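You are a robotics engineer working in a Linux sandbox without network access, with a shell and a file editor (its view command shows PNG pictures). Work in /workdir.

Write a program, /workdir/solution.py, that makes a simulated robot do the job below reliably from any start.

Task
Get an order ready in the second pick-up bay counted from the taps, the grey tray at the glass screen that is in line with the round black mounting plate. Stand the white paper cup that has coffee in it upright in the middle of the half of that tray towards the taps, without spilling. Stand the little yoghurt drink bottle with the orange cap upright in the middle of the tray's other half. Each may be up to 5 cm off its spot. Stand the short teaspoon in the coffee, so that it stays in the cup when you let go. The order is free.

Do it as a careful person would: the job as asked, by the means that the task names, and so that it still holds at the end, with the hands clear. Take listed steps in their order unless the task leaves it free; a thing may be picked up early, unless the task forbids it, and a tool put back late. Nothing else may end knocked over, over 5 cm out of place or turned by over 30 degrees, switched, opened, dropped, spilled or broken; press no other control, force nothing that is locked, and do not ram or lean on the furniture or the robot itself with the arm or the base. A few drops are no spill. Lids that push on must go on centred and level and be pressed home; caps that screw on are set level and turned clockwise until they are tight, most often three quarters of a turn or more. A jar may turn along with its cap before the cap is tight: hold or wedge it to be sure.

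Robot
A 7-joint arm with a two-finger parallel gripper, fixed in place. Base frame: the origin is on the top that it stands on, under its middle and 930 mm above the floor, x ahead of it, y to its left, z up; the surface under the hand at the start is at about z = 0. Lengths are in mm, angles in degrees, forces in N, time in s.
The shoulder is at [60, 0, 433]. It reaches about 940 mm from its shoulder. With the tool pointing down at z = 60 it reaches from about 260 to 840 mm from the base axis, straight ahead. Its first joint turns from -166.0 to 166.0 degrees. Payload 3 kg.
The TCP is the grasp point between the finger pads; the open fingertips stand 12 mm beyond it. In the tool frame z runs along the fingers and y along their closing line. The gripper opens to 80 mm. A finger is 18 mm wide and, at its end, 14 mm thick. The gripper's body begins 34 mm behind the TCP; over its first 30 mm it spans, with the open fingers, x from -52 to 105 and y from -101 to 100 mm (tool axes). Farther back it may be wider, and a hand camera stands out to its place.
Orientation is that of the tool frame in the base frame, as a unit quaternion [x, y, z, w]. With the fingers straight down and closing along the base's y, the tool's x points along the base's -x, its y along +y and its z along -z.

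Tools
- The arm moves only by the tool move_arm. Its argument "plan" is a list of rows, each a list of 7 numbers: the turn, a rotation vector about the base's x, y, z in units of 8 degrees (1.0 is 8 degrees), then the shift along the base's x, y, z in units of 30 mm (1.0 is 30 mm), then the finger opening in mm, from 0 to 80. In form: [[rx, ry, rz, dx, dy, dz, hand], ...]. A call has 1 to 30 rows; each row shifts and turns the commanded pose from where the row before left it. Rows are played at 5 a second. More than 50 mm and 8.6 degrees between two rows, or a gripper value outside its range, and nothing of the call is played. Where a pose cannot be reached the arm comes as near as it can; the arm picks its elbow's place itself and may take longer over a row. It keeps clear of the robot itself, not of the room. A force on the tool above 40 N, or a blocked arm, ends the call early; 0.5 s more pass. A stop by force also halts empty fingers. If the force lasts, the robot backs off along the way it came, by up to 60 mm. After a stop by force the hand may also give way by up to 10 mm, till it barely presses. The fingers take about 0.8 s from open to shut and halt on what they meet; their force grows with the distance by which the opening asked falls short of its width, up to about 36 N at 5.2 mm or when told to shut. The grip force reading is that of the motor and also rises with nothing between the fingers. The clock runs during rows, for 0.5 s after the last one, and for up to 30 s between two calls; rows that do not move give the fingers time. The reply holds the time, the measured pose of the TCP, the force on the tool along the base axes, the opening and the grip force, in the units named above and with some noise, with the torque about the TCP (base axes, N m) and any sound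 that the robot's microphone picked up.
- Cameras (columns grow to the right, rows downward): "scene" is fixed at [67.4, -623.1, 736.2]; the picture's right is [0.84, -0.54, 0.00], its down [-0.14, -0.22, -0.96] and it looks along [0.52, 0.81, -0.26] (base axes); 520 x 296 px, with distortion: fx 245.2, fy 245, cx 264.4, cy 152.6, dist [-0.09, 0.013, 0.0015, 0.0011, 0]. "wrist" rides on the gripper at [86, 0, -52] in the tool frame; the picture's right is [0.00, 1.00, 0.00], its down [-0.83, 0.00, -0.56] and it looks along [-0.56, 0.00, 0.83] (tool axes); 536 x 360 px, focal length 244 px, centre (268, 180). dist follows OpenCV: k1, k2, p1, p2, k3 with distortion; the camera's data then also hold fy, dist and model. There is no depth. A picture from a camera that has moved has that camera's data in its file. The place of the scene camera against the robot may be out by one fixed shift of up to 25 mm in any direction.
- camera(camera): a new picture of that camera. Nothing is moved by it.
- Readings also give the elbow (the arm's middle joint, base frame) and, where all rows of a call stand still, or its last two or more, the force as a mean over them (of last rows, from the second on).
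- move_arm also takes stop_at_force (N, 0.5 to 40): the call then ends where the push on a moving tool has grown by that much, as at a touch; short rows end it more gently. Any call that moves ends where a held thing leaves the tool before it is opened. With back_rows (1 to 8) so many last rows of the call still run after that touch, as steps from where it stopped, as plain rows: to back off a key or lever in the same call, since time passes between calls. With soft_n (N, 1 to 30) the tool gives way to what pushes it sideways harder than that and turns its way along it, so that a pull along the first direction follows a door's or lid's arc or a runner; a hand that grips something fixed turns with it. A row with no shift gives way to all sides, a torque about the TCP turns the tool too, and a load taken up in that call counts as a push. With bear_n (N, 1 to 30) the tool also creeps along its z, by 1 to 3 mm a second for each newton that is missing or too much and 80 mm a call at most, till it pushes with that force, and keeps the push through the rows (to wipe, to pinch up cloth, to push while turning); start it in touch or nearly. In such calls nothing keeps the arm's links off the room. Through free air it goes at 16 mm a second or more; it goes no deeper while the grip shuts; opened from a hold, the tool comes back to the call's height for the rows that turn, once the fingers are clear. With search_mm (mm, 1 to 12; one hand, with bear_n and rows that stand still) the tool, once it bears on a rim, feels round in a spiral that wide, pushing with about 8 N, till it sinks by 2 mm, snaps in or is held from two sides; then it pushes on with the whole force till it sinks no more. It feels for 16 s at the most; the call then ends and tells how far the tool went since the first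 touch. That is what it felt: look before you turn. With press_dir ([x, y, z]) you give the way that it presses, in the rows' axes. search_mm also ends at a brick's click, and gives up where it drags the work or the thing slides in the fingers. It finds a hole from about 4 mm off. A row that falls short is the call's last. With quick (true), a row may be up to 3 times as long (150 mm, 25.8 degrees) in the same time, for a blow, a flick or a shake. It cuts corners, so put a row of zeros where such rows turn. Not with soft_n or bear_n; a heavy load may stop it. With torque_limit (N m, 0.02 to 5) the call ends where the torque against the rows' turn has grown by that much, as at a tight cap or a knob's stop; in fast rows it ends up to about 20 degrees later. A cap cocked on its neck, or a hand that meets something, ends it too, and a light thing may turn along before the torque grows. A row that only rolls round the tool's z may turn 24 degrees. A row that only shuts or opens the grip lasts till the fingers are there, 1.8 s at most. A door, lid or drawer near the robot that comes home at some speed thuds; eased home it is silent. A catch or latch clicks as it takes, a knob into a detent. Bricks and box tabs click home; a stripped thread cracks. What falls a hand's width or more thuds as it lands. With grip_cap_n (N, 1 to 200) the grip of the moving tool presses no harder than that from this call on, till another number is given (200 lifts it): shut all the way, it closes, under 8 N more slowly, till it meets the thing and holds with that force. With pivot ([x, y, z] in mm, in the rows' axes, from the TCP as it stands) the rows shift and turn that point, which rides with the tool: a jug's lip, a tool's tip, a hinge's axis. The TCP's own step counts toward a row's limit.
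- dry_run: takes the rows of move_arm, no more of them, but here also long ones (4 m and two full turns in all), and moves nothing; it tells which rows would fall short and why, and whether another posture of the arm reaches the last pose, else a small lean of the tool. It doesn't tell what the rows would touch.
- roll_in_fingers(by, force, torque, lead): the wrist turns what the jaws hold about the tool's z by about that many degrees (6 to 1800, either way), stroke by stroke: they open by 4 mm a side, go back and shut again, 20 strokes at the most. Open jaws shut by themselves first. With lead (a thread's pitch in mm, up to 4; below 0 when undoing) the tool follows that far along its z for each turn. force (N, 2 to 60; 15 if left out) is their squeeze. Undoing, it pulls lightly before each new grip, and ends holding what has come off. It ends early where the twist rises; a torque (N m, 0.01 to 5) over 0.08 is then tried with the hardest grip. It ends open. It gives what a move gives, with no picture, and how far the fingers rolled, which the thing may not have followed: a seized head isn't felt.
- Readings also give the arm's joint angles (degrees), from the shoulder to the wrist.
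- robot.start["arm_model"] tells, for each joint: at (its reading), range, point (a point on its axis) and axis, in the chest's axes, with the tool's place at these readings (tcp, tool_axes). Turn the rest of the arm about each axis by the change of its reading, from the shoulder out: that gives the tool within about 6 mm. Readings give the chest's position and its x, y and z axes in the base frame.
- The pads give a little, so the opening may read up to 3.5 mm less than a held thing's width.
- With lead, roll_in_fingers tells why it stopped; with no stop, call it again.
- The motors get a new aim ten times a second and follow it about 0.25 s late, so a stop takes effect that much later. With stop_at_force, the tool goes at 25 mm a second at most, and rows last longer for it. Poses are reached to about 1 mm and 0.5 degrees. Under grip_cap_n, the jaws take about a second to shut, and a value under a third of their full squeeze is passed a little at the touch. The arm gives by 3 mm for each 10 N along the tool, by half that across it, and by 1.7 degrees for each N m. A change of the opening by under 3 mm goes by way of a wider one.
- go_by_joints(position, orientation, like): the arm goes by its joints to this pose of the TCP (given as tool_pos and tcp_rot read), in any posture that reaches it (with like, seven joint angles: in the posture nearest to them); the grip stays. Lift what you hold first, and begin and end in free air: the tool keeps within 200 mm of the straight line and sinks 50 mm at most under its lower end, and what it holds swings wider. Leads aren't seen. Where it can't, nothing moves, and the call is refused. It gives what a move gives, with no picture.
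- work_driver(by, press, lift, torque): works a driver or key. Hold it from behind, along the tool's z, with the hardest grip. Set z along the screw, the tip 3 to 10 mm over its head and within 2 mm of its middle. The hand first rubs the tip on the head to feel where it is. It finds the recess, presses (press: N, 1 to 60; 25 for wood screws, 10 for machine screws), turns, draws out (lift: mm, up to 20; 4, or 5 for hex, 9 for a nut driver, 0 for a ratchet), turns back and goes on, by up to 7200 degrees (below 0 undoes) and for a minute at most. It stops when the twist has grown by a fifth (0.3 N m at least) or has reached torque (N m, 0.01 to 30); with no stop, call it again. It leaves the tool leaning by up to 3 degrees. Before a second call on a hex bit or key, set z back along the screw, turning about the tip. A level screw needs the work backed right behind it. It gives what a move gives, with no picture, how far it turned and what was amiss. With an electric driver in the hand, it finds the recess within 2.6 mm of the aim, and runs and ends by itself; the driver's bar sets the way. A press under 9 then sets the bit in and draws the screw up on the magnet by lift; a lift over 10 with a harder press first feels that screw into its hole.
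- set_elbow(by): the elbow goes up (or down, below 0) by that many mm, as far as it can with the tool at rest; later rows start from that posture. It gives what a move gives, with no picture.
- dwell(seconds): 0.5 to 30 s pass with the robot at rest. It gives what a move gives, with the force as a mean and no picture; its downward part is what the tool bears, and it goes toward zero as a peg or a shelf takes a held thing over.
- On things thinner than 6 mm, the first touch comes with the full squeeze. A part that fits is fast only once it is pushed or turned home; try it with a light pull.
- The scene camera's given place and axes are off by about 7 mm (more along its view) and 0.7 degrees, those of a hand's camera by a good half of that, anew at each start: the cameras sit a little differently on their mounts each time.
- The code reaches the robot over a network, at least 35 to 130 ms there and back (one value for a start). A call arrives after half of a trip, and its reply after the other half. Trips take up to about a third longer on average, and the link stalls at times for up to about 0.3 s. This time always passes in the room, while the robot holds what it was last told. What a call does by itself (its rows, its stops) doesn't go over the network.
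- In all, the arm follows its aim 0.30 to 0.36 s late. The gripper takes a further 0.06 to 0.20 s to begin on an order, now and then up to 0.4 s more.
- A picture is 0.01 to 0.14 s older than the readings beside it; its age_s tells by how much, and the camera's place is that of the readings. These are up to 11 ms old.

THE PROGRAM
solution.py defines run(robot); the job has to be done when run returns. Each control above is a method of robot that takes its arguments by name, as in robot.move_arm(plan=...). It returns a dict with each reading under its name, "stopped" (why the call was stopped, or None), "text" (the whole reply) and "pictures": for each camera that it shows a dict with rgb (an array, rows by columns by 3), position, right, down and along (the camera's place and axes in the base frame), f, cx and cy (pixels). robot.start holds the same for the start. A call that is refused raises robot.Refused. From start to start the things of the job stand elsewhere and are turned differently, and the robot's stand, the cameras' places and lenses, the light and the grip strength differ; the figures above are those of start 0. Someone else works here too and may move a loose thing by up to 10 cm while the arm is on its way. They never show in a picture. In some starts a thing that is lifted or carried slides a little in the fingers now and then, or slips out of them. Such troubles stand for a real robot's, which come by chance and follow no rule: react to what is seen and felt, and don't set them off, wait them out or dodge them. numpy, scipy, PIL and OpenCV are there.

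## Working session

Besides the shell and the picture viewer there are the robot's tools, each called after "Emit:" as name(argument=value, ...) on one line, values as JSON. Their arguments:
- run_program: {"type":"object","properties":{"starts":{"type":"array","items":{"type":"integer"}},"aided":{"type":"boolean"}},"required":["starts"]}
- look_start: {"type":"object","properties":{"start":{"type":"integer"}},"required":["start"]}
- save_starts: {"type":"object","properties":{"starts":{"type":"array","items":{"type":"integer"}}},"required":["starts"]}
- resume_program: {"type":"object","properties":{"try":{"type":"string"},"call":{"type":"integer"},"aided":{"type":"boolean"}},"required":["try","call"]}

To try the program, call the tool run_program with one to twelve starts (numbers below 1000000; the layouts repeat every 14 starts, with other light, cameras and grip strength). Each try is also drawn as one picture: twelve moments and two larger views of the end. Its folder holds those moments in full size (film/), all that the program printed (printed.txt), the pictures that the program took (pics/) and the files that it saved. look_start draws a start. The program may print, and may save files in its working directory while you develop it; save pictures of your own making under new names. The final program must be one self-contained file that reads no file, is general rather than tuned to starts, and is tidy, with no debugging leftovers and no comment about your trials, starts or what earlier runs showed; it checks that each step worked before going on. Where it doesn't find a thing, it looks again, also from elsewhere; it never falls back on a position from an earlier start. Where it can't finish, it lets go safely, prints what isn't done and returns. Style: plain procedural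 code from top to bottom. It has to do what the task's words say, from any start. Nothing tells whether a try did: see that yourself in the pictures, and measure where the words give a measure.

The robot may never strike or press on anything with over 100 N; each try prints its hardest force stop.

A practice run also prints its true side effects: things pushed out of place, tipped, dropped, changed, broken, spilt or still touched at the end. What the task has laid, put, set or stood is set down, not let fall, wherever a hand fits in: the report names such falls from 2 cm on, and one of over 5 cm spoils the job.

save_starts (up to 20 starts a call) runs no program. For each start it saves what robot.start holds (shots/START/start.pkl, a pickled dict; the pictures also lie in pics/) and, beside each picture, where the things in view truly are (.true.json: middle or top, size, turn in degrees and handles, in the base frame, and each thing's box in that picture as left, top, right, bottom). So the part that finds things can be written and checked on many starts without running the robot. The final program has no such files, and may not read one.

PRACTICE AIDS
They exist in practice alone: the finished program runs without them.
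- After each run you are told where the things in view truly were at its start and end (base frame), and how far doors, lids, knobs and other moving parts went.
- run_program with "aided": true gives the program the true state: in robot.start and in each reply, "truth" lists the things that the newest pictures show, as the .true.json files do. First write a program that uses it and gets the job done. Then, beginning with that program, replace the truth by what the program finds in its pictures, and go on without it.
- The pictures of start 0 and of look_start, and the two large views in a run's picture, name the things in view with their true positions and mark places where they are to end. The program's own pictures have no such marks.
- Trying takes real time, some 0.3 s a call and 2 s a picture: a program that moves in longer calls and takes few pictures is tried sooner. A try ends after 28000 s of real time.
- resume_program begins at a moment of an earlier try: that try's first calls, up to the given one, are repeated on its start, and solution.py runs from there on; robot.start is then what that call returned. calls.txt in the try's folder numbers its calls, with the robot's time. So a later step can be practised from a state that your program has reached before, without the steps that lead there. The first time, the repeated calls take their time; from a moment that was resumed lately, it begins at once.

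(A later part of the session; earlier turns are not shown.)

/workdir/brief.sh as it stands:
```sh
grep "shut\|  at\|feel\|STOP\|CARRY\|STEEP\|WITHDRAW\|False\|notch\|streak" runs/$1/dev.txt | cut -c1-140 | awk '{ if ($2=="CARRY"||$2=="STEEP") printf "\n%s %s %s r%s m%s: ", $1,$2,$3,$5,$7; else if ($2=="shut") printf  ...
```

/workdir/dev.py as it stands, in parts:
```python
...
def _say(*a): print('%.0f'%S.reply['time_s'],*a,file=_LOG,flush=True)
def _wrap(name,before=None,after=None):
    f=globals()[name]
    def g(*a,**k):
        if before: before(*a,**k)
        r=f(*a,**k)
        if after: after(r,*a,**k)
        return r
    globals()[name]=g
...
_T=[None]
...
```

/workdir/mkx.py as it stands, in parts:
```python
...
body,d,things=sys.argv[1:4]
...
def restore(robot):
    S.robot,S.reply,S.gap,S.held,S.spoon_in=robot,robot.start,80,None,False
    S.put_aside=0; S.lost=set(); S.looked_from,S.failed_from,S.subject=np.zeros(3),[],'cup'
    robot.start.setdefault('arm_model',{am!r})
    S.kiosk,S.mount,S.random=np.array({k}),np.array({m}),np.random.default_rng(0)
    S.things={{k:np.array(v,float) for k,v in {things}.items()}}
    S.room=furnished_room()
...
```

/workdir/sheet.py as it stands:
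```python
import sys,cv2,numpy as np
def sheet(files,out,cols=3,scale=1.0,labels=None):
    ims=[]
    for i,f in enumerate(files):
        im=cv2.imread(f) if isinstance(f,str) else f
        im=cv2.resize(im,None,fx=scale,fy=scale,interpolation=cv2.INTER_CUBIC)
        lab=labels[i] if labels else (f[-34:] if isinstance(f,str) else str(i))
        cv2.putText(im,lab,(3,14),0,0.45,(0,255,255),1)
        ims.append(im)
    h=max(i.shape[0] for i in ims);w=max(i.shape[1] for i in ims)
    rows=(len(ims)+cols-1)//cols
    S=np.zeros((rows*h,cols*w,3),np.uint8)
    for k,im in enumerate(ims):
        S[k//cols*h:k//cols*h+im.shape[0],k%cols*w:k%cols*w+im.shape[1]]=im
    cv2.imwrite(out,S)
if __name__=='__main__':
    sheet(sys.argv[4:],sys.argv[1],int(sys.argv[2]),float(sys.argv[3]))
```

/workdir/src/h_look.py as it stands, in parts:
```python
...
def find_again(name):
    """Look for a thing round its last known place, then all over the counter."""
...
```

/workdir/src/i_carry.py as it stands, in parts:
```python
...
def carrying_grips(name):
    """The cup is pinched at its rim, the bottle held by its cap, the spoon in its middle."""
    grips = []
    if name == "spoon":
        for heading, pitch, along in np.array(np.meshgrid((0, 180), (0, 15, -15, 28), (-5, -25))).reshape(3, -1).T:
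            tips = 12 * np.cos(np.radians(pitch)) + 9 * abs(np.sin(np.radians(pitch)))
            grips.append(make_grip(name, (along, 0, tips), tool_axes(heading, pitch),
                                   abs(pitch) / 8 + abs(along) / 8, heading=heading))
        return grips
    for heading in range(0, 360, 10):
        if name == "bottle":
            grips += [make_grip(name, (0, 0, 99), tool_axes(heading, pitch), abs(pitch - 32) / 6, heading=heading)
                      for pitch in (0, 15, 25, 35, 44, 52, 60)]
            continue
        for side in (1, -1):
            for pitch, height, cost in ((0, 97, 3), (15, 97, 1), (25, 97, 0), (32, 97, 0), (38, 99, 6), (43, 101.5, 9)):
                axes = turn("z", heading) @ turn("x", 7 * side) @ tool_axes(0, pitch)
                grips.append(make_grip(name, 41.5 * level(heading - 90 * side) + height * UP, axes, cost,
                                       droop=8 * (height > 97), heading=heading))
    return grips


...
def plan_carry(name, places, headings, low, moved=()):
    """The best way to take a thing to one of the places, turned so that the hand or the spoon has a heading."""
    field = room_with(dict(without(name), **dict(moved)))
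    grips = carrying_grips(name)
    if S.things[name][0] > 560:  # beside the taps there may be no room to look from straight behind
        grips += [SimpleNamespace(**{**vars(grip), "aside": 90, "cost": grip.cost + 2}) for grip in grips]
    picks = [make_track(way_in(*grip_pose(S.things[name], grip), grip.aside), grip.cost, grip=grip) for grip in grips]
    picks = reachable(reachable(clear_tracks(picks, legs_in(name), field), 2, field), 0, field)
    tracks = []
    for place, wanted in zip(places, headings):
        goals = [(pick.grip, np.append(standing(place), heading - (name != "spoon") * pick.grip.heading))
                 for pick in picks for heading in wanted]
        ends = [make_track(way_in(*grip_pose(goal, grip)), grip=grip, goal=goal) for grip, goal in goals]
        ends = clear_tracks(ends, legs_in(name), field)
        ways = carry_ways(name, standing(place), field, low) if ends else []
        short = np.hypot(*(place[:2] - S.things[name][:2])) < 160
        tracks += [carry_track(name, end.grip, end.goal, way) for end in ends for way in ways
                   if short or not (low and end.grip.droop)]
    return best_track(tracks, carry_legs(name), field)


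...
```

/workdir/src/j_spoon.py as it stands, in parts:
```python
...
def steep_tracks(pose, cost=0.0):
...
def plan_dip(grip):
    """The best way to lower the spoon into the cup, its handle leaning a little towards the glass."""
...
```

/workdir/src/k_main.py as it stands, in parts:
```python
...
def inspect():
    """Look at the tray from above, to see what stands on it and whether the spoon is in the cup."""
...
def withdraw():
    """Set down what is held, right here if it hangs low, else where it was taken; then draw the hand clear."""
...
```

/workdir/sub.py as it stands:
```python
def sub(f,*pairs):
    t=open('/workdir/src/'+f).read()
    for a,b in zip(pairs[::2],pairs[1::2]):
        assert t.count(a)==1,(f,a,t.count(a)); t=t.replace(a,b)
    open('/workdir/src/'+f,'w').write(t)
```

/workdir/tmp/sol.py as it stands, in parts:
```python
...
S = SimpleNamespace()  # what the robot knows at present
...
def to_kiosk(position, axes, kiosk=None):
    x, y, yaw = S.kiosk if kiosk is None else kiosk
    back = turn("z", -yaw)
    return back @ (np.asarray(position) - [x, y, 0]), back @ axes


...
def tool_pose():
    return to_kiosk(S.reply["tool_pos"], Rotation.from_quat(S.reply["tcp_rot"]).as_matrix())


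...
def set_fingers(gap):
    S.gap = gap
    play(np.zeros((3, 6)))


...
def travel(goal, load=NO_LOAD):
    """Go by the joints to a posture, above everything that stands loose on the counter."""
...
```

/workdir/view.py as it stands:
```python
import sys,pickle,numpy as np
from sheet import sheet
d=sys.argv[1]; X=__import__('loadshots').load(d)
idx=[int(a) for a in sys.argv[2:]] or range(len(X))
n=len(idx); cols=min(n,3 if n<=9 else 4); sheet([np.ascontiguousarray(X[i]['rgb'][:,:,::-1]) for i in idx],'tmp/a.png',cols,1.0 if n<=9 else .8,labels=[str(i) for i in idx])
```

Emit:
run_program(starts=[98,99,100,102,103,105,206,109,110,111])

```text
start 98: the program ran to its end; ended at 338 s after 165 calls; force stops 0; side effects: none; picture: runs/031_start98/film.png
truly, at the start (base frame, mm): 
truly, at the end (base frame, mm): large paper cup middle [501.0, 454.0, 59.0], turned -82.0 degrees; second pick-up bay top [471.0, 512.0, 4.0], turned 135.0 degrees; yoghurt drink middle [419.0, 534.0, 56.0], turned -114.0 degrees; teaspoon middle [490.0, 440.0, 72.0], turned 37.0 degrees; lid middle [419.0, 534.0, 106.0], turned -114.0 degrees; second hatch shutter middle [533.0, 573.0, 79.0], slid to 0.0 (shut 0.0, open 158.0); clear plastic cup middle [509.0, 110.0, 85.0], turned -135.0 degrees; clear plastic cup middle [509.0, 110.0, 77.0], turned -67.0 degrees; small paper cup middle [54.0, 543.0, 79.0], turned 135.0 degrees; clear plastic cup middle [509.0, 110.0, 69.0], turned 0.0 degrees; clear plastic cup middle [509.0, 110.0, 61.0], turned 68.0 degrees
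truly, parts that move: second hatch shutter slides from 0 (shut) to 158 (open) mm: 0 at the start, 0 to 0 on the way, 0 at the end
Trouble: the cup could not be carried on (stopped in row 5: the force on the tool changed by as much as was asked; the commanded pose now lies on the row's line, as far along as the tool got).
Trouble: a move was stopped (the held thing left the tool; the commanded pose is now the measured one).
The order is ready.

start 99: the program ran to its end; ended at 298 s after 140 calls; force stops 0; side effects: none; picture: runs/031_start99/film.png
truly, at the start (base frame, mm): large paper cup middle [159.0, -834.0, 59.0], turned -145.0 degrees; second pick-up bay top [547.0, -436.0, 4.0], turned 45.0 degrees; yoghurt drink middle [136.0, -656.0, 52.0], turned -38.0 degrees; teaspoon middle [482.0, -300.0, 7.0], turned -174.0 degrees; clear plastic cup middle [146.0, -474.0, 85.0], turned 135.0 degrees; clear plastic cup middle [146.0, -474.0, 77.0], turned -158.0 degrees; clear plastic cup middle [146.0, -474.0, 69.0], turned -90.0 degrees; clear plastic cup middle [146.0, -474.0, 61.0], turned -23.0 degrees; second hatch shutter middle [609.0, -498.0, 79.0], slid to 0.0 (shut 0.0, open 158.0); lid middle [136.0, -656.0, 102.0], turned -38.0 degrees
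truly, at the end (base frame, mm): large paper cup middle [494.0, -457.0, 59.0], turned -116.0 degrees; second pick-up bay top [547.0, -436.0, 4.0], turned 45.0 degrees; yoghurt drink middle [569.0, -384.0, 56.0], turned 72.0 degrees; teaspoon middle [509.0, -467.0, 75.0], turned 148.0 degrees; lid middle [569.0, -384.0, 106.0], turned 72.0 degrees; second hatch shutter middle [609.0, -498.0, 79.0], slid to 0.0 (shut 0.0, open 158.0); clear plastic cup middle [146.0, -474.0, 85.0], turned 135.0 degrees; clear plastic cup middle [146.0, -474.0, 77.0], turned -158.0 degrees; clear plastic cup middle [146.0, -474.0, 69.0], turned -90.0 degrees; clear plastic cup middle [146.0, -474.0, 61.0], turned -23.0 degrees; small paper cup middle [578.0, -19.0, 79.0], turned 45.0 degrees
truly, parts that move: second hatch shutter slides from 0 (shut) to 158 (open) mm: 0 at the start, 0 to 0 on the way, 0 at the end; third hatch shutter slides from 0 (shut) to 158 (open) mm: 0 at the start, 0 to 0 on the way, 0 at the end
The order is ready.

start 100: the program ran to its end; ended at 340 s after 130 calls; force stops 0; side effects: none; picture: runs/031_start100/film.png
truly, at the start (base frame, mm): large paper cup middle [864.0, 35.0, 55.0], turned 1.0 degrees; second pick-up bay top [401.0, 582.0, 4.0], turned 135.0 degrees; yoghurt drink middle [523.0, 470.0, 52.0], turned -20.0 degrees; teaspoon middle [161.0, 581.0, 7.0], turned -80.0 degrees; small paper cup middle [-17.0, 614.0, 79.0], turned 135.0 degrees
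truly, at the end (base frame, mm): large paper cup middle [419.0, 533.0, 59.0], turned 42.0 degrees; second pick-up bay top [401.0, 582.0, 4.0], turned 135.0 degrees; yoghurt drink middle [347.0, 606.0, 56.0], turned 0.0 degrees; teaspoon middle [431.0, 547.0, 75.0], turned -134.0 degrees; lid middle [347.0, 606.0, 106.0], turned 0.0 degrees; second hatch shutter middle [462.0, 644.0, 79.0], slid to 0.0 (shut 0.0, open 158.0); clear plastic cup middle [438.0, 181.0, 85.0], turned -135.0 degrees; clear plastic cup middle [438.0, 181.0, 77.0], turned -68.0 degrees; clear plastic cup middle [438.0, 181.0, 69.0], turned 0.0 degrees; clear plastic cup middle [438.0, 181.0, 61.0], turned 67.0 degrees; small paper cup middle [-17.0, 614.0, 79.0], turned 135.0 degrees
truly, parts that move: second hatch shutter slides from 0 (shut) to 158 (open) mm: 0 at the start, 0 to 0 on the way, 0 at the end; third hatch shutter slides from 0 (shut) to 158 (open) mm: 0 at the start, 0 to 0 on the way, 0 at the end
The order is ready.

start 102: the program ran to its end; ended at 286 s after 148 calls; force stops 0; side effects: none; picture: runs/031_start102/film.png
truly, at the start (base frame, mm): 
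truly, at the end (base frame, mm): large paper cup middle [497.0, 454.0, 59.0], turned -63.0 degrees; second pick-up bay top [471.0, 512.0, 4.0], turned 135.0 degrees; yoghurt drink middle [417.0, 537.0, 56.0], turned -117.0 degrees; teaspoon middle [510.0, 468.0, 75.0], turned -131.0 degrees; lid middle [417.0, 537.0, 106.0], turned -117.0 degrees; second hatch shutter middle [533.0, 573.0, 79.0], slid to 0.0 (shut 0.0, open 158.0); clear plastic cup middle [509.0, 110.0, 85.0], turned -135.0 degrees; clear plastic cup middle [509.0, 110.0, 77.0], turned -68.0 degrees; clear plastic cup middle [509.0, 110.0, 69.0], turned 0.0 degrees; clear plastic cup middle [509.0, 110.0, 61.0], turned 67.0 degrees
truly, parts that move: second hatch shutter slides from 0 (shut) to 158 (open) mm: 0 at the start, 0 to 0 on the way, 0 at the end
Trouble: the cup could not be carried on (stopped in row 2: the force on the tool changed by as much as was asked; the commanded pose now lies on the row's line, as far along as the tool got).
The order is ready.

start 103: the program ran to its end; ended at 321 s after 136 calls; force stops 0; side effects: none; picture: runs/031_start103/film.png
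truly, at the start (base frame, mm): 
truly, at the end (base frame, mm): large paper cup middle [457.0, 500.0, 59.0], turned -66.0 degrees; second pick-up bay top [436.0, 547.0, 4.0], turned 135.0 degrees; yoghurt drink middle [386.0, 571.0, 56.0], turned 166.0 degrees; teaspoon middle [470.0, 511.0, 75.0], turned -138.0 degrees; lid middle [386.0, 571.0, 106.0], turned 166.0 degrees; second hatch shutter middle [498.0, 609.0, 79.0], slid to 0.0 (shut 0.0, open 158.0); clear plastic cup middle [474.0, 146.0, 85.0], turned -135.0 degrees; clear plastic cup middle [474.0, 146.0, 77.0], turned -68.0 degrees; clear plastic cup middle [474.0, 146.0, 69.0], turned 0.0 degrees; clear plastic cup middle [474.0, 146.0, 61.0], turned 67.0 degrees
truly, parts that move: second hatch shutter slides from 0 (shut) to 158 (open) mm: 0 at the start, 0 to 0 on the way, 0 at the end
Trouble: the bottle could not be carried on (stopped in row 5: the force on the tool changed by as much as was asked; the commanded pose now lies on the row's line, as far along as the tool got).
The order is ready.

start 105: the program ran to its end; ended at 463 s after 213 calls; force stops 0; side effects: none; picture: runs/031_start105/film.png
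truly, at the start (base frame, mm): large paper cup middle [788.0, 40.0, 55.0], turned -125.0 degrees; second pick-up bay top [259.0, 582.0, 4.0], turned 135.0 degrees; yoghurt drink middle [531.0, 146.0, 52.0], turned 165.0 degrees; teaspoon middle [222.0, 402.0, 7.0], turned -122.0 degrees; cold brew tap middle [543.0, -68.0, 464.0], turned to 0.0 degrees (shut 0.0, open 48.0); iced tea tap middle [482.0, -129.0, 464.0], turned to 0.0 degrees (shut 0.0, open 48.0); berry soda tap middle [424.0, -187.0, 517.0], turned to -0.0 degrees (shut 0.0, open 48.0); oat milk tap middle [366.0, -245.0, 461.0], turned to 0.0 degrees (shut 0.0, open 48.0)
truly, at the end (base frame, mm): large paper cup middle [277.0, 536.0, 59.0], turned -144.0 degrees; second pick-up bay top [259.0, 582.0, 4.0], turned 135.0 degrees; yoghurt drink middle [206.0, 605.0, 56.0], turned 55.0 degrees; teaspoon middle [294.0, 560.0, 79.0], turned -121.0 degrees; lid middle [206.0, 605.0, 106.0], turned 55.0 degrees; second hatch shutter middle [321.0, 644.0, 79.0], slid to 0.0 (shut 0.0, open 158.0); clear plastic cup middle [297.0, 181.0, 85.0], turned -135.0 degrees; clear plastic cup middle [297.0, 181.0, 77.0], turned -68.0 degrees; clear plastic cup middle [297.0, 181.0, 69.0], turned 0.0 degrees; clear plastic cup middle [297.0, 181.0, 61.0], turned 67.0 degrees
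truly, parts that move: cold brew tap turns from 0 (shut) to 48 (open) degrees: 0 at the start, 0 to 0 on the way, 0 at the end; iced tea tap turns from 0 (shut) to 48 (open) degrees: 0 at the start, 0 to 0 on the way, 0 at the end; berry soda tap turns from 0 (shut) to 48 (open) degrees: -0 at the start, -0 to -0 on the way, -0 at the end; oat milk tap turns from 0 (shut) to 48 (open) degrees: 0 at the start, 0 to 0 on the way, 0 at the end; second hatch shutter slides from 0 (shut) to 158 (open) mm: 0 at the start, 0 to 0 on the way, 0 at the end
Trouble: the cup could not be carried on (stopped in row 10: the force on the tool changed by as much as was asked; the commanded pose now lies on the row's line, as far along as the tool got).
Trouble: the arm does not take the posture asked for.
The order is ready.

start 206: the program ran to its end; ended at 297 s after 113 calls; force stops 0; side effects: none; picture: runs/031_start206/film.png
truly, at the start (base frame, mm): large paper cup middle [774.0, 100.0, 55.0], turned -39.0 degrees; second pick-up bay top [259.0, 724.0, 4.0], turned 135.0 degrees; yoghurt drink middle [505.0, 307.0, 52.0], turned 111.0 degrees; teaspoon middle [318.0, 472.0, 7.0], turned 44.0 degrees; iced tea tap middle [482.0, 13.0, 464.0], turned to 0.0 degrees (shut 0.0, open 48.0); cold brew tap middle [543.0, 74.0, 464.0], turned to 0.0 degrees (shut 0.0, open 48.0); berry soda tap middle [424.0, -46.0, 517.0], turned to -0.0 degrees (shut 0.0, open 48.0); oat milk tap middle [366.0, -103.0, 461.0], turned to 0.0 degrees (shut 0.0, open 48.0); tap grate middle [459.0, -10.0, 18.0], turned 135.0 degrees; tap drip pan middle [459.0, -10.0, 10.0], turned 135.0 degrees; clear plastic cup middle [418.0, 210.0, 85.0], turned 157.0 degrees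; clear plastic cup middle [418.0, 210.0, 77.0], turned -135.0 degrees
truly, at the end (base frame, mm): large paper cup middle [280.0, 672.0, 59.0], turned 10.0 degrees; second pick-up bay top [259.0, 724.0, 4.0], turned 135.0 degrees; yoghurt drink middle [208.0, 746.0, 56.0], turned -120.0 degrees; teaspoon middle [294.0, 690.0, 77.0], turned -128.0 degrees; lid middle [208.0, 746.0, 106.0], turned -120.0 degrees; second hatch shutter middle [321.0, 786.0, 79.0], slid to 0.0 (shut 0.0, open 158.0); clear plastic cup middle [297.0, 322.0, 85.0], turned -135.0 degrees; clear plastic cup middle [297.0, 322.0, 77.0], turned -68.0 degrees; clear plastic cup middle [297.0, 322.0, 69.0], turned 0.0 degrees; clear plastic cup middle [297.0, 322.0, 61.0], turned 67.0 degrees
truly, parts that move: iced tea tap turns from 0 (shut) to 48 (open) degrees: 0 at the start, 0 to 0 on the way, 0 at the end; cold brew tap turns from 0 (shut) to 48 (open) degrees: 0 at the start, 0 to 0 on the way, 0 at the end; berry soda tap turns from 0 (shut) to 48 (open) degrees: -0 at the start, -0 to -0 on the way, -0 at the end; oat milk tap turns from 0 (shut) to 48 (open) degrees: 0 at the start, 0 to 0 on the way, 0 at the end; second hatch shutter slides from 0 (shut) to 158 (open) mm: 0 at the start, 0 to 0 on the way, 0 at the end
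The order is ready.

start 109: the program ran to its end; ended at 265 s after 109 calls; force stops 0; side effects: none; picture: runs/031_start109/film.png
truly, at the start (base frame, mm): large paper cup middle [915.0, -47.0, 55.0], turned -26.0 degrees; second pick-up bay top [471.0, 512.0, 4.0], turned 135.0 degrees; yoghurt drink middle [643.0, 313.0, 52.0], turned -27.0 degrees; teaspoon middle [421.0, 361.0, 9.0], turned -147.0 degrees; second hatch shutter middle [533.0, 573.0, 79.0], slid to 0.0 (shut 0.0, open 158.0)
truly, at the end (base frame, mm): large paper cup middle [490.0, 468.0, 59.0], turned 16.0 degrees; second pick-up bay top [471.0, 512.0, 4.0], turned 135.0 degrees; yoghurt drink middle [418.0, 536.0, 56.0], turned -17.0 degrees; teaspoon middle [500.0, 483.0, 75.0], turned -127.0 degrees; lid middle [418.0, 536.0, 106.0], turned -17.0 degrees; second hatch shutter middle [533.0, 573.0, 79.0], slid to 0.0 (shut 0.0, open 158.0); clear plastic cup middle [509.0, 110.0, 85.0], turned -135.0 degrees; clear plastic cup middle [509.0, 110.0, 77.0], turned -68.0 degrees; clear plastic cup middle [509.0, 110.0, 69.0], turned 0.0 degrees; clear plastic cup middle [509.0, 110.0, 61.0], turned 67.0 degrees; small paper cup middle [54.0, 543.0, 79.0], turned 135.0 degrees
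truly, parts that move: second hatch shutter slides from 0 (shut) to 158 (open) mm: 0 at the start, 0 to 0 on the way, 0 at the end
The order is ready.

start 110: the program ran to its end; ended at 303 s after 141 calls; force stops 0; side effects: none; picture: runs/031_start110/film.png
truly, at the start (base frame, mm): 
truly, at the end (base frame, mm): large paper cup middle [492.0, 462.0, 59.0], turned -14.0 degrees; second pick-up bay top [471.0, 512.0, 4.0], turned 135.0 degrees; yoghurt drink middle [418.0, 537.0, 56.0], turned 80.0 degrees; teaspoon middle [483.0, 450.0, 74.0], turned 50.0 degrees; lid middle [418.0, 537.0, 106.0], turned 80.0 degrees; second hatch shutter middle [533.0, 573.0, 79.0], slid to 0.0 (shut 0.0, open 158.0); clear plastic cup middle [509.0, 110.0, 85.0], turned -135.0 degrees; clear plastic cup middle [509.0, 110.0, 77.0], turned -68.0 degrees; clear plastic cup middle [509.0, 110.0, 69.0], turned 0.0 degrees; clear plastic cup middle [509.0, 110.0, 61.0], turned 67.0 degrees
truly, parts that move: second hatch shutter slides from 0 (shut) to 158 (open) mm: 0 at the start, 0 to 0 on the way, 0 at the end
Trouble: the spoon slipped out of the fingers.
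The order is ready.

start 111: the program ran to its end; ended at 300 s after 115 calls; force stops 0; side effects: none; picture: runs/031_start111/film.png
truly, at the start (base frame, mm): 
truly, at the end (base frame, mm): large paper cup middle [673.0, 75.0, 59.0], turned 2.0 degrees; second pick-up bay top [695.0, 129.0, 4.0], turned 90.0 degrees; yoghurt drink middle [676.0, 182.0, 56.0], turned -114.0 degrees; teaspoon middle [691.0, 74.0, 75.0], turned -178.0 degrees; lid middle [676.0, 182.0, 106.0], turned -114.0 degrees; second hatch shutter middle [782.0, 129.0, 79.0], slid to 0.0 (shut 0.0, open 158.0); clear plastic cup middle [438.0, -182.0, 85.0], turned -180.0 degrees; clear plastic cup middle [438.0, -182.0, 77.0], turned -112.0 degrees; clear plastic cup middle [438.0, -182.0, 69.0], turned -45.0 degrees; clear plastic cup middle [438.0, -182.0, 61.0], turned 23.0 degrees
truly, parts that move: second hatch shutter slides from 0 (shut) to 158 (open) mm: 0 at the start, 0 to 0 on the way, 0 at the end; iced tea tap turns from 0 (shut) to 48 (open) degrees: 0 at the start, 0 to 0 on the way, 0 at the end; first hatch shutter slides from 0 (shut) to 158 (open) mm: 0 at the start, 0 to 0 on the way, 0 at the end
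The order is ready.
```

```bash
cd /workdir; cat > meas.py <<'E'
import numpy as np
def m(name,tray,yaw,cup,bot,sp):
    a=np.radians(yaw-180); R=np.array([[np.cos(a),np.sin(a)],[-np.sin(a),np.cos(a)]])
    k=lambda p:R@(np.array(p[:2],float)-tray)
    c,b,s=k(cup),k(bot),k(sp)
    print(name,'cup',c.round(),'off %.0f/%.0f'%(np.hypot(*(c-(54,0))),np.hypot(*(c-(67,0)))),'bottle',b.round(),'off %.0f/%.0f'%(np.hypot(*(b+(54,0))),np.hypot(*(b+(67,0)))),'spoon-cup %.0f z %d'%(np.hypot(*(s-c)),sp[2]))
if __name__=='__main__':
    m(98,(471,512),135,(501,454),(419,534),(490,440,72))
    m(99,(547,-436),45,(494,-457),(569,-384),(509,-467,75))
    m(100,(401,582),135,(419,533),(347,606),(431,547,75))
    m(102,(471,512),135,(497,454),(417,537),(510,468,75))
    m(103,(436,547),135,(457,500),(386,571),(470,511,75))
    m(105,(259,582),135,(277,536),(206,605),(294,560,79))
    m(206,(259,724),135,(280,672),(208,746),(294,690,77))
    m(109,(471,512),135,(490,468),(418,536),(500,483,75))
    m(110,(471,512),135,(492,462),(418,537),(483,450,74))
    m(111,(695,129),90,(673,75),(676,182),(691,74,75))
E
python3 meas.py; for s in 98 102 103 105 110; do echo == $s; sh brief.sh 031_start$s; done
```

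```text
98 cup [ 62. -20.] off 21/20 bottle [-52. -21.] off 21/26 spoon-cup 18 z 72
99 cup [ 52. -23.] off 23/27 bottle [-52. -21.] off 21/26 spoon-cup 18 z 75
100 cup [ 47. -22.] off 23/29 bottle [-55. -21.] off 21/24 spoon-cup 18 z 75
102 cup [ 59. -23.] off 23/24 bottle [-56. -21.] off 21/23 spoon-cup 19 z 75
103 cup [ 48. -18.] off 19/26 bottle [-52. -18.] off 18/24 spoon-cup 17 z 75
105 cup [ 45. -20.] off 22/29 bottle [-54. -21.] off 21/25 spoon-cup 29 z 79
206 cup [ 52. -22.] off 22/27 bottle [-52. -21.] off 21/26 spoon-cup 23 z 77
109 cup [ 45. -18.] off 20/29 bottle [-54. -21.] off 21/24 spoon-cup 18 z 75
110 cup [ 50. -21.] off 21/27 bottle [-55. -20.] off 20/23 spoon-cup 15 z 74
111 cup [ 54. -22.] off 22/26 bottle [-53. -19.] off 19/24 spoon-cup 18 z 75
== 98

16 CARRY spoon r18 m38:  S feel True 12.6]5.4 | 5.3 5.3 5.3 5.3 5.3 5.3 S feel True 28.4]
70 CARRY bottle r18 m40: 33.2 | 33.2 33.2 33.2 33.2 33.2 33.2 S feel True 103.4]
133 CARRY cup r16 m33:  <sight cup False>4.3 | 3.4 S <WITHDRAW cup > S feel True 107.9]
188 CARRY cup r18 m33:  <sight cup False>4.0 | 2.2 2.1 2.1 2.1 2.1 2.1 S feel True 97.5]
235 CARRY cup r12 m28: 2.4 | 2.4 2.4 2.4 1.6 1.6 1.6 S feel True 107.7]
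296 STEEP room rmerit mp: 8.5 | 8.5 8.5 <WITHDRAW spoon > <streak 0.0 > <notch 0.24 > <streak 0.0 > <notch 0.40 >
== 102

17 CARRY spoon r18 m39:  S feel True 12.5]5.5 | 5.9 5.9 5.9 5.9 5.9 5.9 feel False 30.6]
65 CARRY bottle r11 m25: 33.3 | 33.3 33.3 33.3 33.3 33.2 33.2 S feel True 103.1]
129 CARRY cup r5 m27:  <sight cup False>4.0 | 3.1 S <WITHDRAW cup > S feel True 105.6]
171 CARRY cup r9 m32:  <sight cup False>2.5 | 2.5 2.5 2.5 2.5 2.5 2.5 S feel True 102.0]
231 STEEP room rmerit mp: 8.6 | 8.6 8.6 S feel True 136.1] <streak 14.9 >
== 103

19 CARRY spoon r18 m37:  S feel True 12.4]5.2 | 5.2 5.2 5.2 5.2 5.2 5.2 S feel True 28.4]
76 CARRY bottle r7 m23: 32.8 | 32.8 S <WITHDRAW bottle > S feel True 107.2]
128 CARRY bottle r13 m30: 32.9 | 32.9 32.9 32.9 32.9 32.9 32.9 S feel True 103.1]
195 CARRY cup r8 m20: 1.9 | 1.9 1.9 1.9 1.9 2.2 2.0 S feel True 102.9]
265 STEEP room rmerit mp: 8.5 | 8.5 8.5 S feel True 133.7] <streak 15.2 >
== 105

34 CARRY spoon r18 m36:  S feel True 14.3]5.1 | 5.1 5.1 5.1 5.1 5.1 5.1 feel False 31.5]
86 CARRY bottle r4 m5: 32.8 | 32.8 32.8 32.8 32.8 32.9 32.9 S feel True 103.5]
163 CARRY cup r8 m13:  <sight cup False>2.3 | 2.3 1.8 1.7 1.7 1.7 1.7 S feel True 101.3]
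217 CARRY cup r12 m31: 1.8 | 1.8 1.8 1.8 1.2 S <WITHDRAW cup > S feel True 103.2]
276 CARRY cup r12 m34:  <WITHDRAW cup >
354 CARRY cup r12 m36: 1.8 | 1.9 1.9 1.9 1.9 1.9 1.4 S feel True 104.6]
409 STEEP room rmerit mp: 8.4 | 8.4 8.4 S feel True 136.7] <streak 7.7 > <notch 0.28 > <streak 8.5 >
== 110

15 CARRY spoon r11 m22: 
23 CARRY spoon r11 m22:  <sight spoon False> S feel True 14.3]5.6 | 5.6 S <WITHDRAW spoon >
66 CARRY spoon r18 m40:  S feel True 12.6]5.5 | 5.5 5.4 5.4 5.4 5.4 5.4 feel False 29.3]
112 CARRY bottle r18 m33: 33.3 | 33.3 33.1 33.1 33.2 33.2 33.2 S feel True 103.7]
182 CARRY cup r18 m35: 
190 CARRY cup r15 m38: 
194 CARRY cup r12 m33: 1.4 | 1.4 1.4 1.3 1.3 1.3 1.3 S feel True 101.7]
248 STEEP room rmerit mp: 8.0 | 8.0 8.0 S feel True 138.3] <streak 8.9 >
```

```bash
cd /workdir; sed -n '/^296/,$p' runs/031_start98/dev.txt | cut -c1-220; echo; sed -n '/^217 CARRY/,/^356/p' runs/031_start105/dev.txt | cut -c1-170; echo; sed -n '/^15 CARRY/,/^70/p' runs/031_start110/dev.txt | cut -c1-170;  sed -n '/^182 CARRY/,/^200/p' runs/031_start110/dev.txt | cut -c1-170
```

```text
296 snap 19
296 sight cup True [ 61. -19.   4.   0.]
296 dip 40 room 18 merit 45 p [ 65. -41. 167.] head 100 tilt 43 q [101.  37. -53. 119. 115.  24. -98.]
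296 STEEP room 17 merit 43 p [-141. -213.   22.] head 129 tilt 40 q [ 65.  48.  12.  87. -14.  86.  -2.]
301 travel dq 0.0 79.9
302 snap 20
302 sight spoon True [-103. -260.   16.  309.]
306 snap 21
306 sight spoon True [-104. -260.   16.  309.]
313 shut 8.5 24.9 [-138. -216.   22.]
315   at [-140. -217.   46.] 8.5 [0.3, 0.6, -0.7]
318   at [-137. -217.  148.] 8.5 [-0.4, -0.2, 0.4]
318 dip 40 room 18 merit 45 p [ 61. -42. 167.] head 90 tilt 43 q [ -29.   70.   77.  123. -123.   44.   69.]
329 WITHDRAW spoon
334 travel dq 0.0 79.6
335 snap 22
335 sight cup True [ 61. -19.   4.   0.]
335 sight bottle True [-54. -21.   4.   0.]
335 streak 0.0
335 notch 0.24
337 travel dq 1.0 79.6
338 snap 23
338 sight cup True [ 62. -18.   4.   0.]
338 sight bottle True [-53. -20.   4.   0.]
338 streak 0.0
338 notch 0.40

217 CARRY cup room 12 merit 31 p [580. -89.  97.] head 42 tilt 17 q [ 53.  14. -37. 139. -11.  19.  31.] lift 9.0 goal [ 52. -22.   4.  70.]
224 travel dq 1.0 79.9
224 snap 13
224 sight cup True [ 606. -121.    0.    0.]
231 snap 14
231 sight cup True [ 608. -120.    0.    0.]
235 shut 1.8 33.0 [580. -89.  98.]
237   at [579. -89. 106.] 1.8 [-0.1, -0.4, -1.7]
244   at [ 441. -102.  107.] 1.8 [-1.0, -0.3, -2.6]
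248   at [ 340. -104.  105.] 1.8 [-0.5, 0.0, -1.6]
256   at [ 165. -102.  106.] 1.2 [-0.5, -0.9, -3.4]
261 STOP stopped in row 10: the force on the tool changed by as much as [  95. -122.  109.] 
261 WITHDRAW cup
263 STOP stopped in row 7: the force on the tool changed by as much as  [  95. -122.  103.] 
263 feel True [95.4, -121.6, 103.2]
275 travel dq 4.0 79.6
276 snap 15
276 sight cup True [ 137. -126.    0.    0.]
276 CARRY cup room 12 merit 34 p [ 101. -147.   97.] head 123 tilt 26 q [  -7.   -1.   63.  153. -116.   -4.   97.] lift 9.0 goal [ 52. -22.   4. -10.]
347 WITHDRAW cup
353 travel dq 3.0 79.6
354 snap 16
354 sight cup True [ 137. -126.    0.    0.]
354 CARRY cup room 12 merit 36 p [  96. -126.   97.] head 92 tilt 17 q [ 61.  -1.   8. 153. -37.  20.  58.] lift 9.0 goal [ 52. -22.   4.  20.]
367 travel dq 1.0 79.6
368 snap 17
368 sight cup True [ 137. -126.    0.    0.]
375 snap 18
375 sight cup True [ 138. -124.    0.    0.]
380 shut 1.8 33.2 [  97. -127.   98.]
382   at [  96. -125.  106.] 1.9 [-0.4, 0.2, -3.5]
384   at [  86. -133.  106.] 1.9 [0.1, 0.4, -3.6]
386   at [  65. -148.  106.] 1.9 [1.2, -0.5, -2.8]
388   at [  37. -149.  106.] 1.9 [0.3, 0.3, -3.0]
391   at [  13. -149.  113.] 1.9 [0.3, 0.8, -3.3]
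396   at [ 15. -35. 113.] 1.4 [-0.6, 0.4, -3.1]
398 STOP stopped in row 8: the force on the tool changed by as much as  [ 14. -36. 105.] 
398 feel True [13.8, -35.6, 104.6]
409 snap 19
409 sight cup True [ 45. -20.   4.   0.]
409 dip 40 room 18 merit 38 p [ 49. -43. 167.] head 100 tilt 43 q [  -4.   41.   70.  131. -120.   35.  100.]
409 STEEP room 18 merit 45 p [ 121. -222.   22.] head 49 tilt 40 q [ 17.  26.  31. 136.  18.  52.  30.]
412 travel dq 0.0 79.6
413 snap 20
413 sight spoon True [  85. -264.   16.  229.]
418 snap 21
418 sight spoon True [  85. -263.   16.  228.]
424 shut 8.4 33.1 [ 120. -222.   22.]
426   at [ 121. -222.   49.] 8.4 [0.3, 1.0, 0.6]
429   at [ 120. -224.  147.] 8.4 [-0.2, -0.5, -0.3]
429 dip 40 room 11 merit 36 p [ 47. -32. 168.] head 100 tilt 39 q [  -4.   46.   71.  129. -113.   38.   91.]
437 travel dq 1.0 8.5
447 STOP stopped in row 9: the force on the tool changed by as much as  [ 42.  -4. 137.] 
447 feel True [42.4, -3.8, 136.7]
459 travel dq 3.0 79.4
460 snap 22
460 sight cup True [ 45. -20.   4.   0.]
460 sight bottle True [-54. -22.   4.   0.]
460 streak 7.7
460 notch 0.28
462 travel dq 2.0 79.4
463 snap 23
463 sight cup True [ 44. -19.   4.   0.]
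463 sight bottle True [-55. -22.   4.   0.]
463 streak 8.5

15 CARRY spoon room 11 merit 22 p [219. -50.  14.] head 85 tilt 15 q [ 61.  34. -26. 123.  53.  17. -49.] lift 31.0 goal [  85. -264.   16.  229.]
22 travel dq 3.0 79.8
23 snap 3
23 sight spoon True [217. -57.   0. 264.]
23 does not fit from here
23 CARRY spoon room 11 merit 22 p [218. -52.  14.] head 84 tilt 15 q [ 69.  36. -34. 122.  61.  21. -53.] lift 31.0 goal [  85. -264.   16.  229.]
26 travel dq 4.0 79.8
26 snap 4
26 sight spoon True [218. -57.   0. 265.]
31 snap 5
31 sight spoon False [218. -57.   0. 265.]
33 snap 6
33 sight spoon True [217. -56.   0. 264.]
42 STOP stopped in row 9: the force on the tool changed by as much as  [218. -52.  14.] 
42 feel True [218.1, -52.1, 14.3]
45 shut 5.6 40.3 [218. -52.  15.]
47   at [218. -52.  45.] 5.6 [-0.4, -0.4, -0.4]
52 STOP stopped in row 8: the held thing left the tool; the commanded  [ 168. -142.   44.] t axes: [[1.0, 0.0, 0.0], [0.0, 1.0, 0.0], [0.0, 0.0, 1.0]] stopped in row 8: t
52 WITHDRAW spoon
66 travel dq 1.0 79.8
66 snap 7
66 sight spoon True [ 178. -121.    0.  266.]
66 CARRY spoon room 18 merit 40 p [ 178. -116.   12.] head 86 tilt 0 q [ 76.  34. -40. 125.  40.  34. -35.] lift 31.0 goal [  85. -264.   16.  229.]
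69 travel dq 3.0 79.8
70 snap 8
182 CARRY cup room 18 merit 35 p [488. -96.  97.] head 43 tilt 26 q [ 72.  53. -61. 115.  64.  27. -22.] lift 9.0 goal [ 52. -22.   4.  60.]
190 travel dq 3.0 79.9
190 snap 14
190 sight cup True [ 514. -129.    0.    0.]
190 does not fit from here
190 CARRY cup room 15 merit 38 p [487. -97.  97.] head 43 tilt 26 q [ 71.  51. -59. 115.  61.  25. -20.] lift 9.0 goal [ 52. -22.   4.  60.]
194 travel dq 3.0 79.9
194 snap 15
194 sight cup True [ 514. -129.    0.    0.]
194 does not fit from here
194 CARRY cup room 12 merit 33 p [487. -97.  97.] head 42 tilt 17 q [ 66.  51. -60. 107.  50.  40. -12.] lift 9.0 goal [ 52. -22.   4.  70.]
198 travel dq 3.0 79.9
198 snap 16
198 sight cup True [ 514. -129.    0.    0.]
203 snap 17
203 sight cup True [ 516. -128.    0.    0.]
207 shut 1.4 40.1 [487. -98.  97.]
209   at [487. -96. 106.] 1.4 [0.3, 0.2, -2.2]
214   at [ 372. -103.  107.] 1.4 [0.4, -0.3, -2.6]
219   at [ 271. -102.  105.] 1.3 [0.3, 0.1, -2.9]
225   at [ 141. -102.  107.] 1.3 [-0.4, -0.4, -1.9]
232   at [  13. -148.  113.] 1.3 [-0.2, -0.3, -2.5]
237   at [ 13. -36. 113.] 1.3 [-0.1, -0.5, -2.2]
240 STOP stopped in row 11: the force on the tool changed by as much as [ 13. -37. 102.] 
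240 feel True [13.4, -36.7, 101.7]
248 snap 18
248 sight cup True [ 50. -22.   4.   0.]
248 dip 40 room 18 merit 44 p [ 50. -45. 167.] head 90 tilt 43 q [ -16.   45.   61.  120. -117.   25.   86.]
248 STEEP room 18 merit 45 p [ 127. -215.   22.] head 48 tilt 40 q [ 61.  46. -38. 105.  39.  84.  -1.]
252 travel dq 1.0 79.9
253 snap 19
253 sight spoon True [  84. -262.   16.  226.]
257 snap 20
257 sight spoon True [  86. -261.   16.  227.]
262 shut 8.0 39.8 [ 122. -223.   22.]
264   at [ 121. -222.   48.] 8.0 [0.4, -0.1, 1.7]
266   at [ 121. -223.  148.] 8.0 [0.2, -0.3, -0.1]
266 dip 40 room 18 merit 41 p [ 44. -52. 166.] head 80 tilt 47 q [ -26.   62.   76.  125. -128.   49.   90.]
280 travel dq 2.0 1.8
290 STOP stopped in row 10: the force on the tool changed by as much as [ 50. -20. 138.] 
290 feel True [50.3, -19.7, 138.3]
302 travel dq 2.0 80.0
303 snap 21
303 sight cup True [ 50. -20.   4.   0.]
303 sight bottle True [-56. -19.   4.   0.]
303 streak 8.9
```

View /workdir/runs/031_start98/film.png

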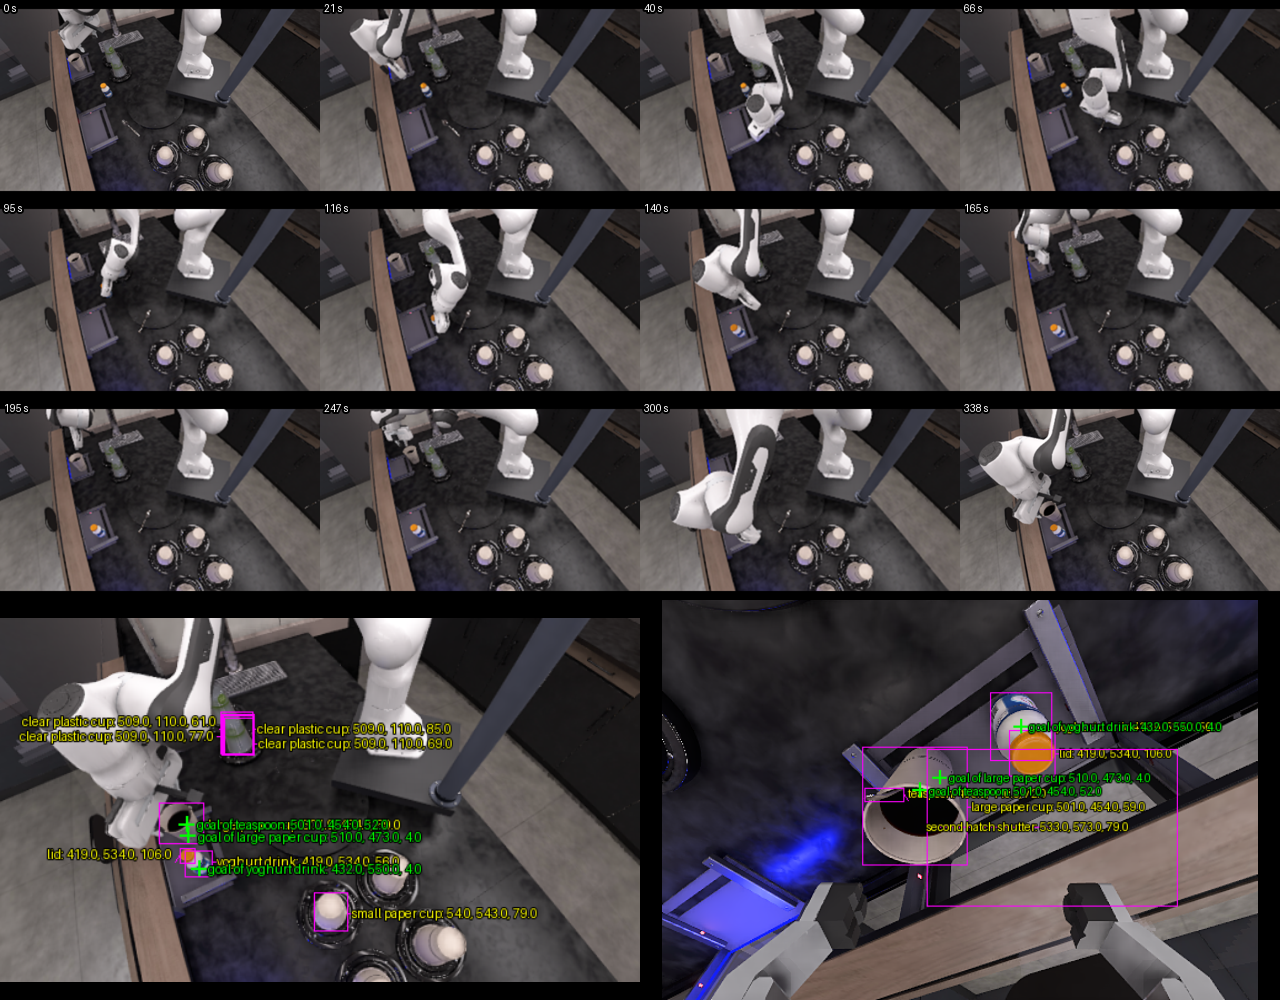

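```bash
cd /workdir; python3 - <<'E'
from sub import sub
sub('i_carry.py','(32, 97, 0), (38, 99, 6)','(32, 97, 3), (38, 99, 6)','droop=8 * (height > 97)','droop=8 * (pitch > 30)','S.things[name][:2])) < 160','S.things[name][:2])) < 220')
E
sed -n '/STEEP/,$p' runs/031_start109/dev.txt | cut -c1-150 | head -12; awk '$2>205 && $2<245' runs/031_start109/calls.txt | head -30 | tr '\n' ';'; sed -n '/STEEP/,$p' runs/031_start102/dev.txt | cut -c1-150 | head -12; awk '$2>225 && $2<270' runs/031_start102/calls.txt | head -30 | tr '\n' ';'; echo; awk '$2>314' runs/031_start98/calls.txt | tr '\n' ';'
cat > mkd.py <<'E'
# mkd.py run 'things' n : normal loop from a resumed moment, opening the fingers after the n-th swing call with the spoon
import sys,subprocess
run,things,n=sys.argv[1:4]
open('tmp/body.py','w').write(f'''
_run=run
def run(robot):
    def fk():
        restore(robot); S.gap=0; S.held='spoon'; S.hold=np.zeros(3); S.trail=[tool_pose()]
        grip=[t.grip for t in steep_tracks(S.things['spoon']) if t.grip.lean==40][0]
        dip=plan_dip(grip); go=robot.go_by_joints; count=[0]
        class Done(Exception): pass
        def hooked(**k):
            S.reply=go(**k); count[0]+=1
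            if count[0]>={n}: raise Done
            return S.reply
        robot.go_by_joints=hooked
        try: travel(dip.joints,dip.load)
        except Done: pass
        robot.go_by_joints=go
        p=tool_pose()[0]; set_fingers(12); S.reply=robot.dwell(seconds=1.5); S.gap=0; set_fingers(0)
        print('dropped at',p,'after',count[0]); S.subject='spoon'
        withdraw(); inspect()
        if not S.spoon_in: print('found',find_again('spoon'),S.things.get('spoon'))
    globals()['find_kiosk']=fk
    _run(robot)
''')
subprocess.run(['python3','mkx.py','tmp/body.py',run,things])
E
cat >> dev.py <<'E'
_snap0=_snap
def _snap1(r,*a,**k):
    for t in _T[0] or []:
        if 'spoon' in t['name']: _say('   true spoon',to_kiosk(t['centre'],np.eye(3))[0],'yaw %.0f'%((t['yaw']-S.kiosk[2])%360),'tilt',t.get('tilt'),t.get('foot_top_z'))
_wrap('snap',after=_snap1)
E
```

```text
215 STEEP room 18 merit 45 p [ 127. -212.   22.] head 48 tilt 40 q [ 51.  42. -25. 104.  31.  80.   4.]
219 travel dq 3.0 80.2
220 snap 13
220 sight spoon True [  91. -255.   16.  229.]
225 snap 14
225 sight spoon True [  90. -255.   16.  228.]
229 shut 8.1 34.4 [ 127. -214.   23.]
231   at [ 127. -214.   47.] 8.1 [-0.9, 0.7, -0.3]
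234   at [ 127. -214.  148.] 8.1 [0.6, -0.8, -0.3]
234 dip 40 room 18 merit 44 p [ 48. -41. 167.] head 100 tilt 43 q [ -21.   55.   66.  119. -116.   24.   69.]
243 travel dq 1.0 8.0
254 STOP stopped in row 12: the force on the tool changed by as much as [ 43. -11. 135.] 
78 206.6 s move_arm;79 209.1 s move_arm;80 211.4 s move_arm;81 213.1 s move_arm;82 215.0 s move_arm;83 215.0 s camera;84 217.3 s go_by_joints;85 219.2 s go_by_joints;86 220.2 s move_arm;87 220.2 s camera;88 222.3 s move_arm;89 224.6 s move_arm;90 224.6 s camera;91 227.5 s move_arm;92 229.2 s move_arm;93 231.3 s move_arm;94 234.0 s move_arm;95 236.2 s go_by_joints;96 238.0 s go_by_joints;97 239.7 s go_by_joints;98 241.3 s go_by_joints;99 243.1 s go_by_joints;100 244.8 s move_arm;231 STEEP room 18 merit 44 p [-140. -212.   22.] head 129 tilt 40 q [ 68.  48.   8.  87. -11.  85.  -3.]
237 travel dq 1.0 80.0
238 snap 17
238 sight spoon True [-101. -263.   16.  309.]
245 snap 18
245 sight spoon True [-102. -261.   16.  310.]
250 shut 8.6 26.3 [-137. -219.   23.]
252   at [-135. -219.   48.] 8.6 [0.5, -0.4, 0.2]
254   at [-135. -220.  147.] 8.6 [-0.2, 0.6, 0.5]
254 dip 40 room 18 merit 44 p [ 60. -45. 167.] head 90 tilt 43 q [ -14.   41.   57.  119. -117.   20.   88.]
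262 travel dq 0.0 8.5
272 STOP stopped in row 9: the force on the tool changed by as much as  [ 60. -15. 136.] 
113 226.0 s move_arm;114 227.6 s move_arm;115 229.3 s move_arm;116 231.0 s move_arm;117 231.0 s camera;118 233.4 s go_by_joints;119 234.9 s go_by_joints;120 236.8 s go_by_joints;121 237.6 s move_arm;122 237.7 s camera;123 239.5 s move_arm;124 241.8 s move_arm;125 243.4 s move_arm;126 245.1 s move_arm;127 245.1 s camera;128 247.9 s move_arm;129 249.6 s move_arm;130 251.6 s move_arm;131 254.1 s move_arm;132 256.2 s go_by_joints;133 257.7 s go_by_joints;134 259.3 s go_by_joints;135 260.7 s go_by_joints;136 262.1 s go_by_joints;137 263.7 s move_arm;138 269.6 s move_arm;
151 315.0 s move_arm;152 317.7 s move_arm;153 320.0 s go_by_joints;154 321.8 s go_by_joints;155 324.3 s go_by_joints;156 326.9 s go_by_joints;157 328.8 s go_by_joints;158 331.0 s move_arm;159 332.7 s go_by_joints;160 334.3 s go_by_joints;161 335.2 s move_arm;162 335.3 s camera;163 337.2 s go_by_joints;164 338.2 s move_arm;165 338.3 s camera;
```

```bash
cd /workdir; python3 mkd.py 031_start102 "{'cup':[59,-23,4,0],'bottle':[-56,-21,4,0],'spoon':[-102,-261,16,310]}" 2
```

```text
(no output)
```

Emit:
resume_program(try="031_start102", call=131, aided=true)

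```text
start 102: the program ran to its end; ended at 438 s after 133 calls; force stops 0; side effects: spoon was dropped, not set down; picture: runs/032_start102/film.png
truly, at the start (base frame, mm): 
truly, at the end (base frame, mm): 
truly, parts that move: second hatch shutter slides from 0 (shut) to 158 (open) mm: 0 at the start, 0 to 0 on the way, 0 at the end; third hatch shutter slides from 0 (shut) to 158 (open) mm: 0 at the start, 0 to 0 on the way, 0 at the end; hatch power switch turns from 0 (shut) to 24 (open) degrees: 24 at the start, 24 to 24 on the way, 24 at the end; first hatch release key slides from 0 (shut) to 2 (open) mm: -0 at the start, -0 to -0 on the way, -0 at the end
dropped at [-115.  -74.  255.] after 2
The spoon is nowhere to be seen.
found False None
Not done: spoon
```

```bash
cd /workdir; grep -v "travel dq\|snap\| fit \|  at " runs/032_start102/dev.txt | cut -c1-135 | head -70
```

```text
254 dip 40 room 18 merit 42 p [ 59. -53. 166.] head 90 tilt 47 q [ -30.   69.   77.  125. -129.   42.   76.]
262 shut 0.0 20.3 [-115.  -74.  255.]
262 WITHDRAW spoon
267    true spoon [-78. -43.  16.] yaw 329 tilt 6 [2.0, 30.0]
267 sight cup True [ 59. -21.   4.   0.]
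267 sight bottle True [-56. -19.   4.   0.]
267 streak 0.0
267 notch 0.10
270    true spoon [-78. -43.  16.] yaw 329 tilt 6 [2.0, 30.0]
270 sight cup True [ 60. -21.   4.   0.]
270 sight bottle True [-55. -18.   4.   0.]
270 streak 0.0
270 notch 0.14
273    true spoon [-78. -43.  16.] yaw 329 tilt 6 [2.0, 30.0]
273 sight cup True [ 60. -22.   4.   0.]
273 sight bottle True [-56. -19.   4.   0.]
273 streak 1.3
273 notch 0.14
277 sight spoon False [-115.  -74.    4.    0.]
280 sight spoon False [-115.  -74.    4.    0.]
285    true spoon [-78. -43.  16.] yaw 329 tilt 6 [2.0, 30.0]
285 sight spoon False [-115.  -74.    4.    0.]
319    true spoon [-78. -43.  16.] yaw 329 tilt 6 [2.0, 30.0]
353    true spoon [-78. -43.  16.] yaw 329 tilt 6 [2.0, 30.0]
388    true spoon [-78. -43.  16.] yaw 329 tilt 6 [2.0, 30.0]
438 WITHDRAW spoon
```

```bash
cd /workdir; python3 view.py 032_start102 0 1 2 3 4 5
```

```text
(no output)
```

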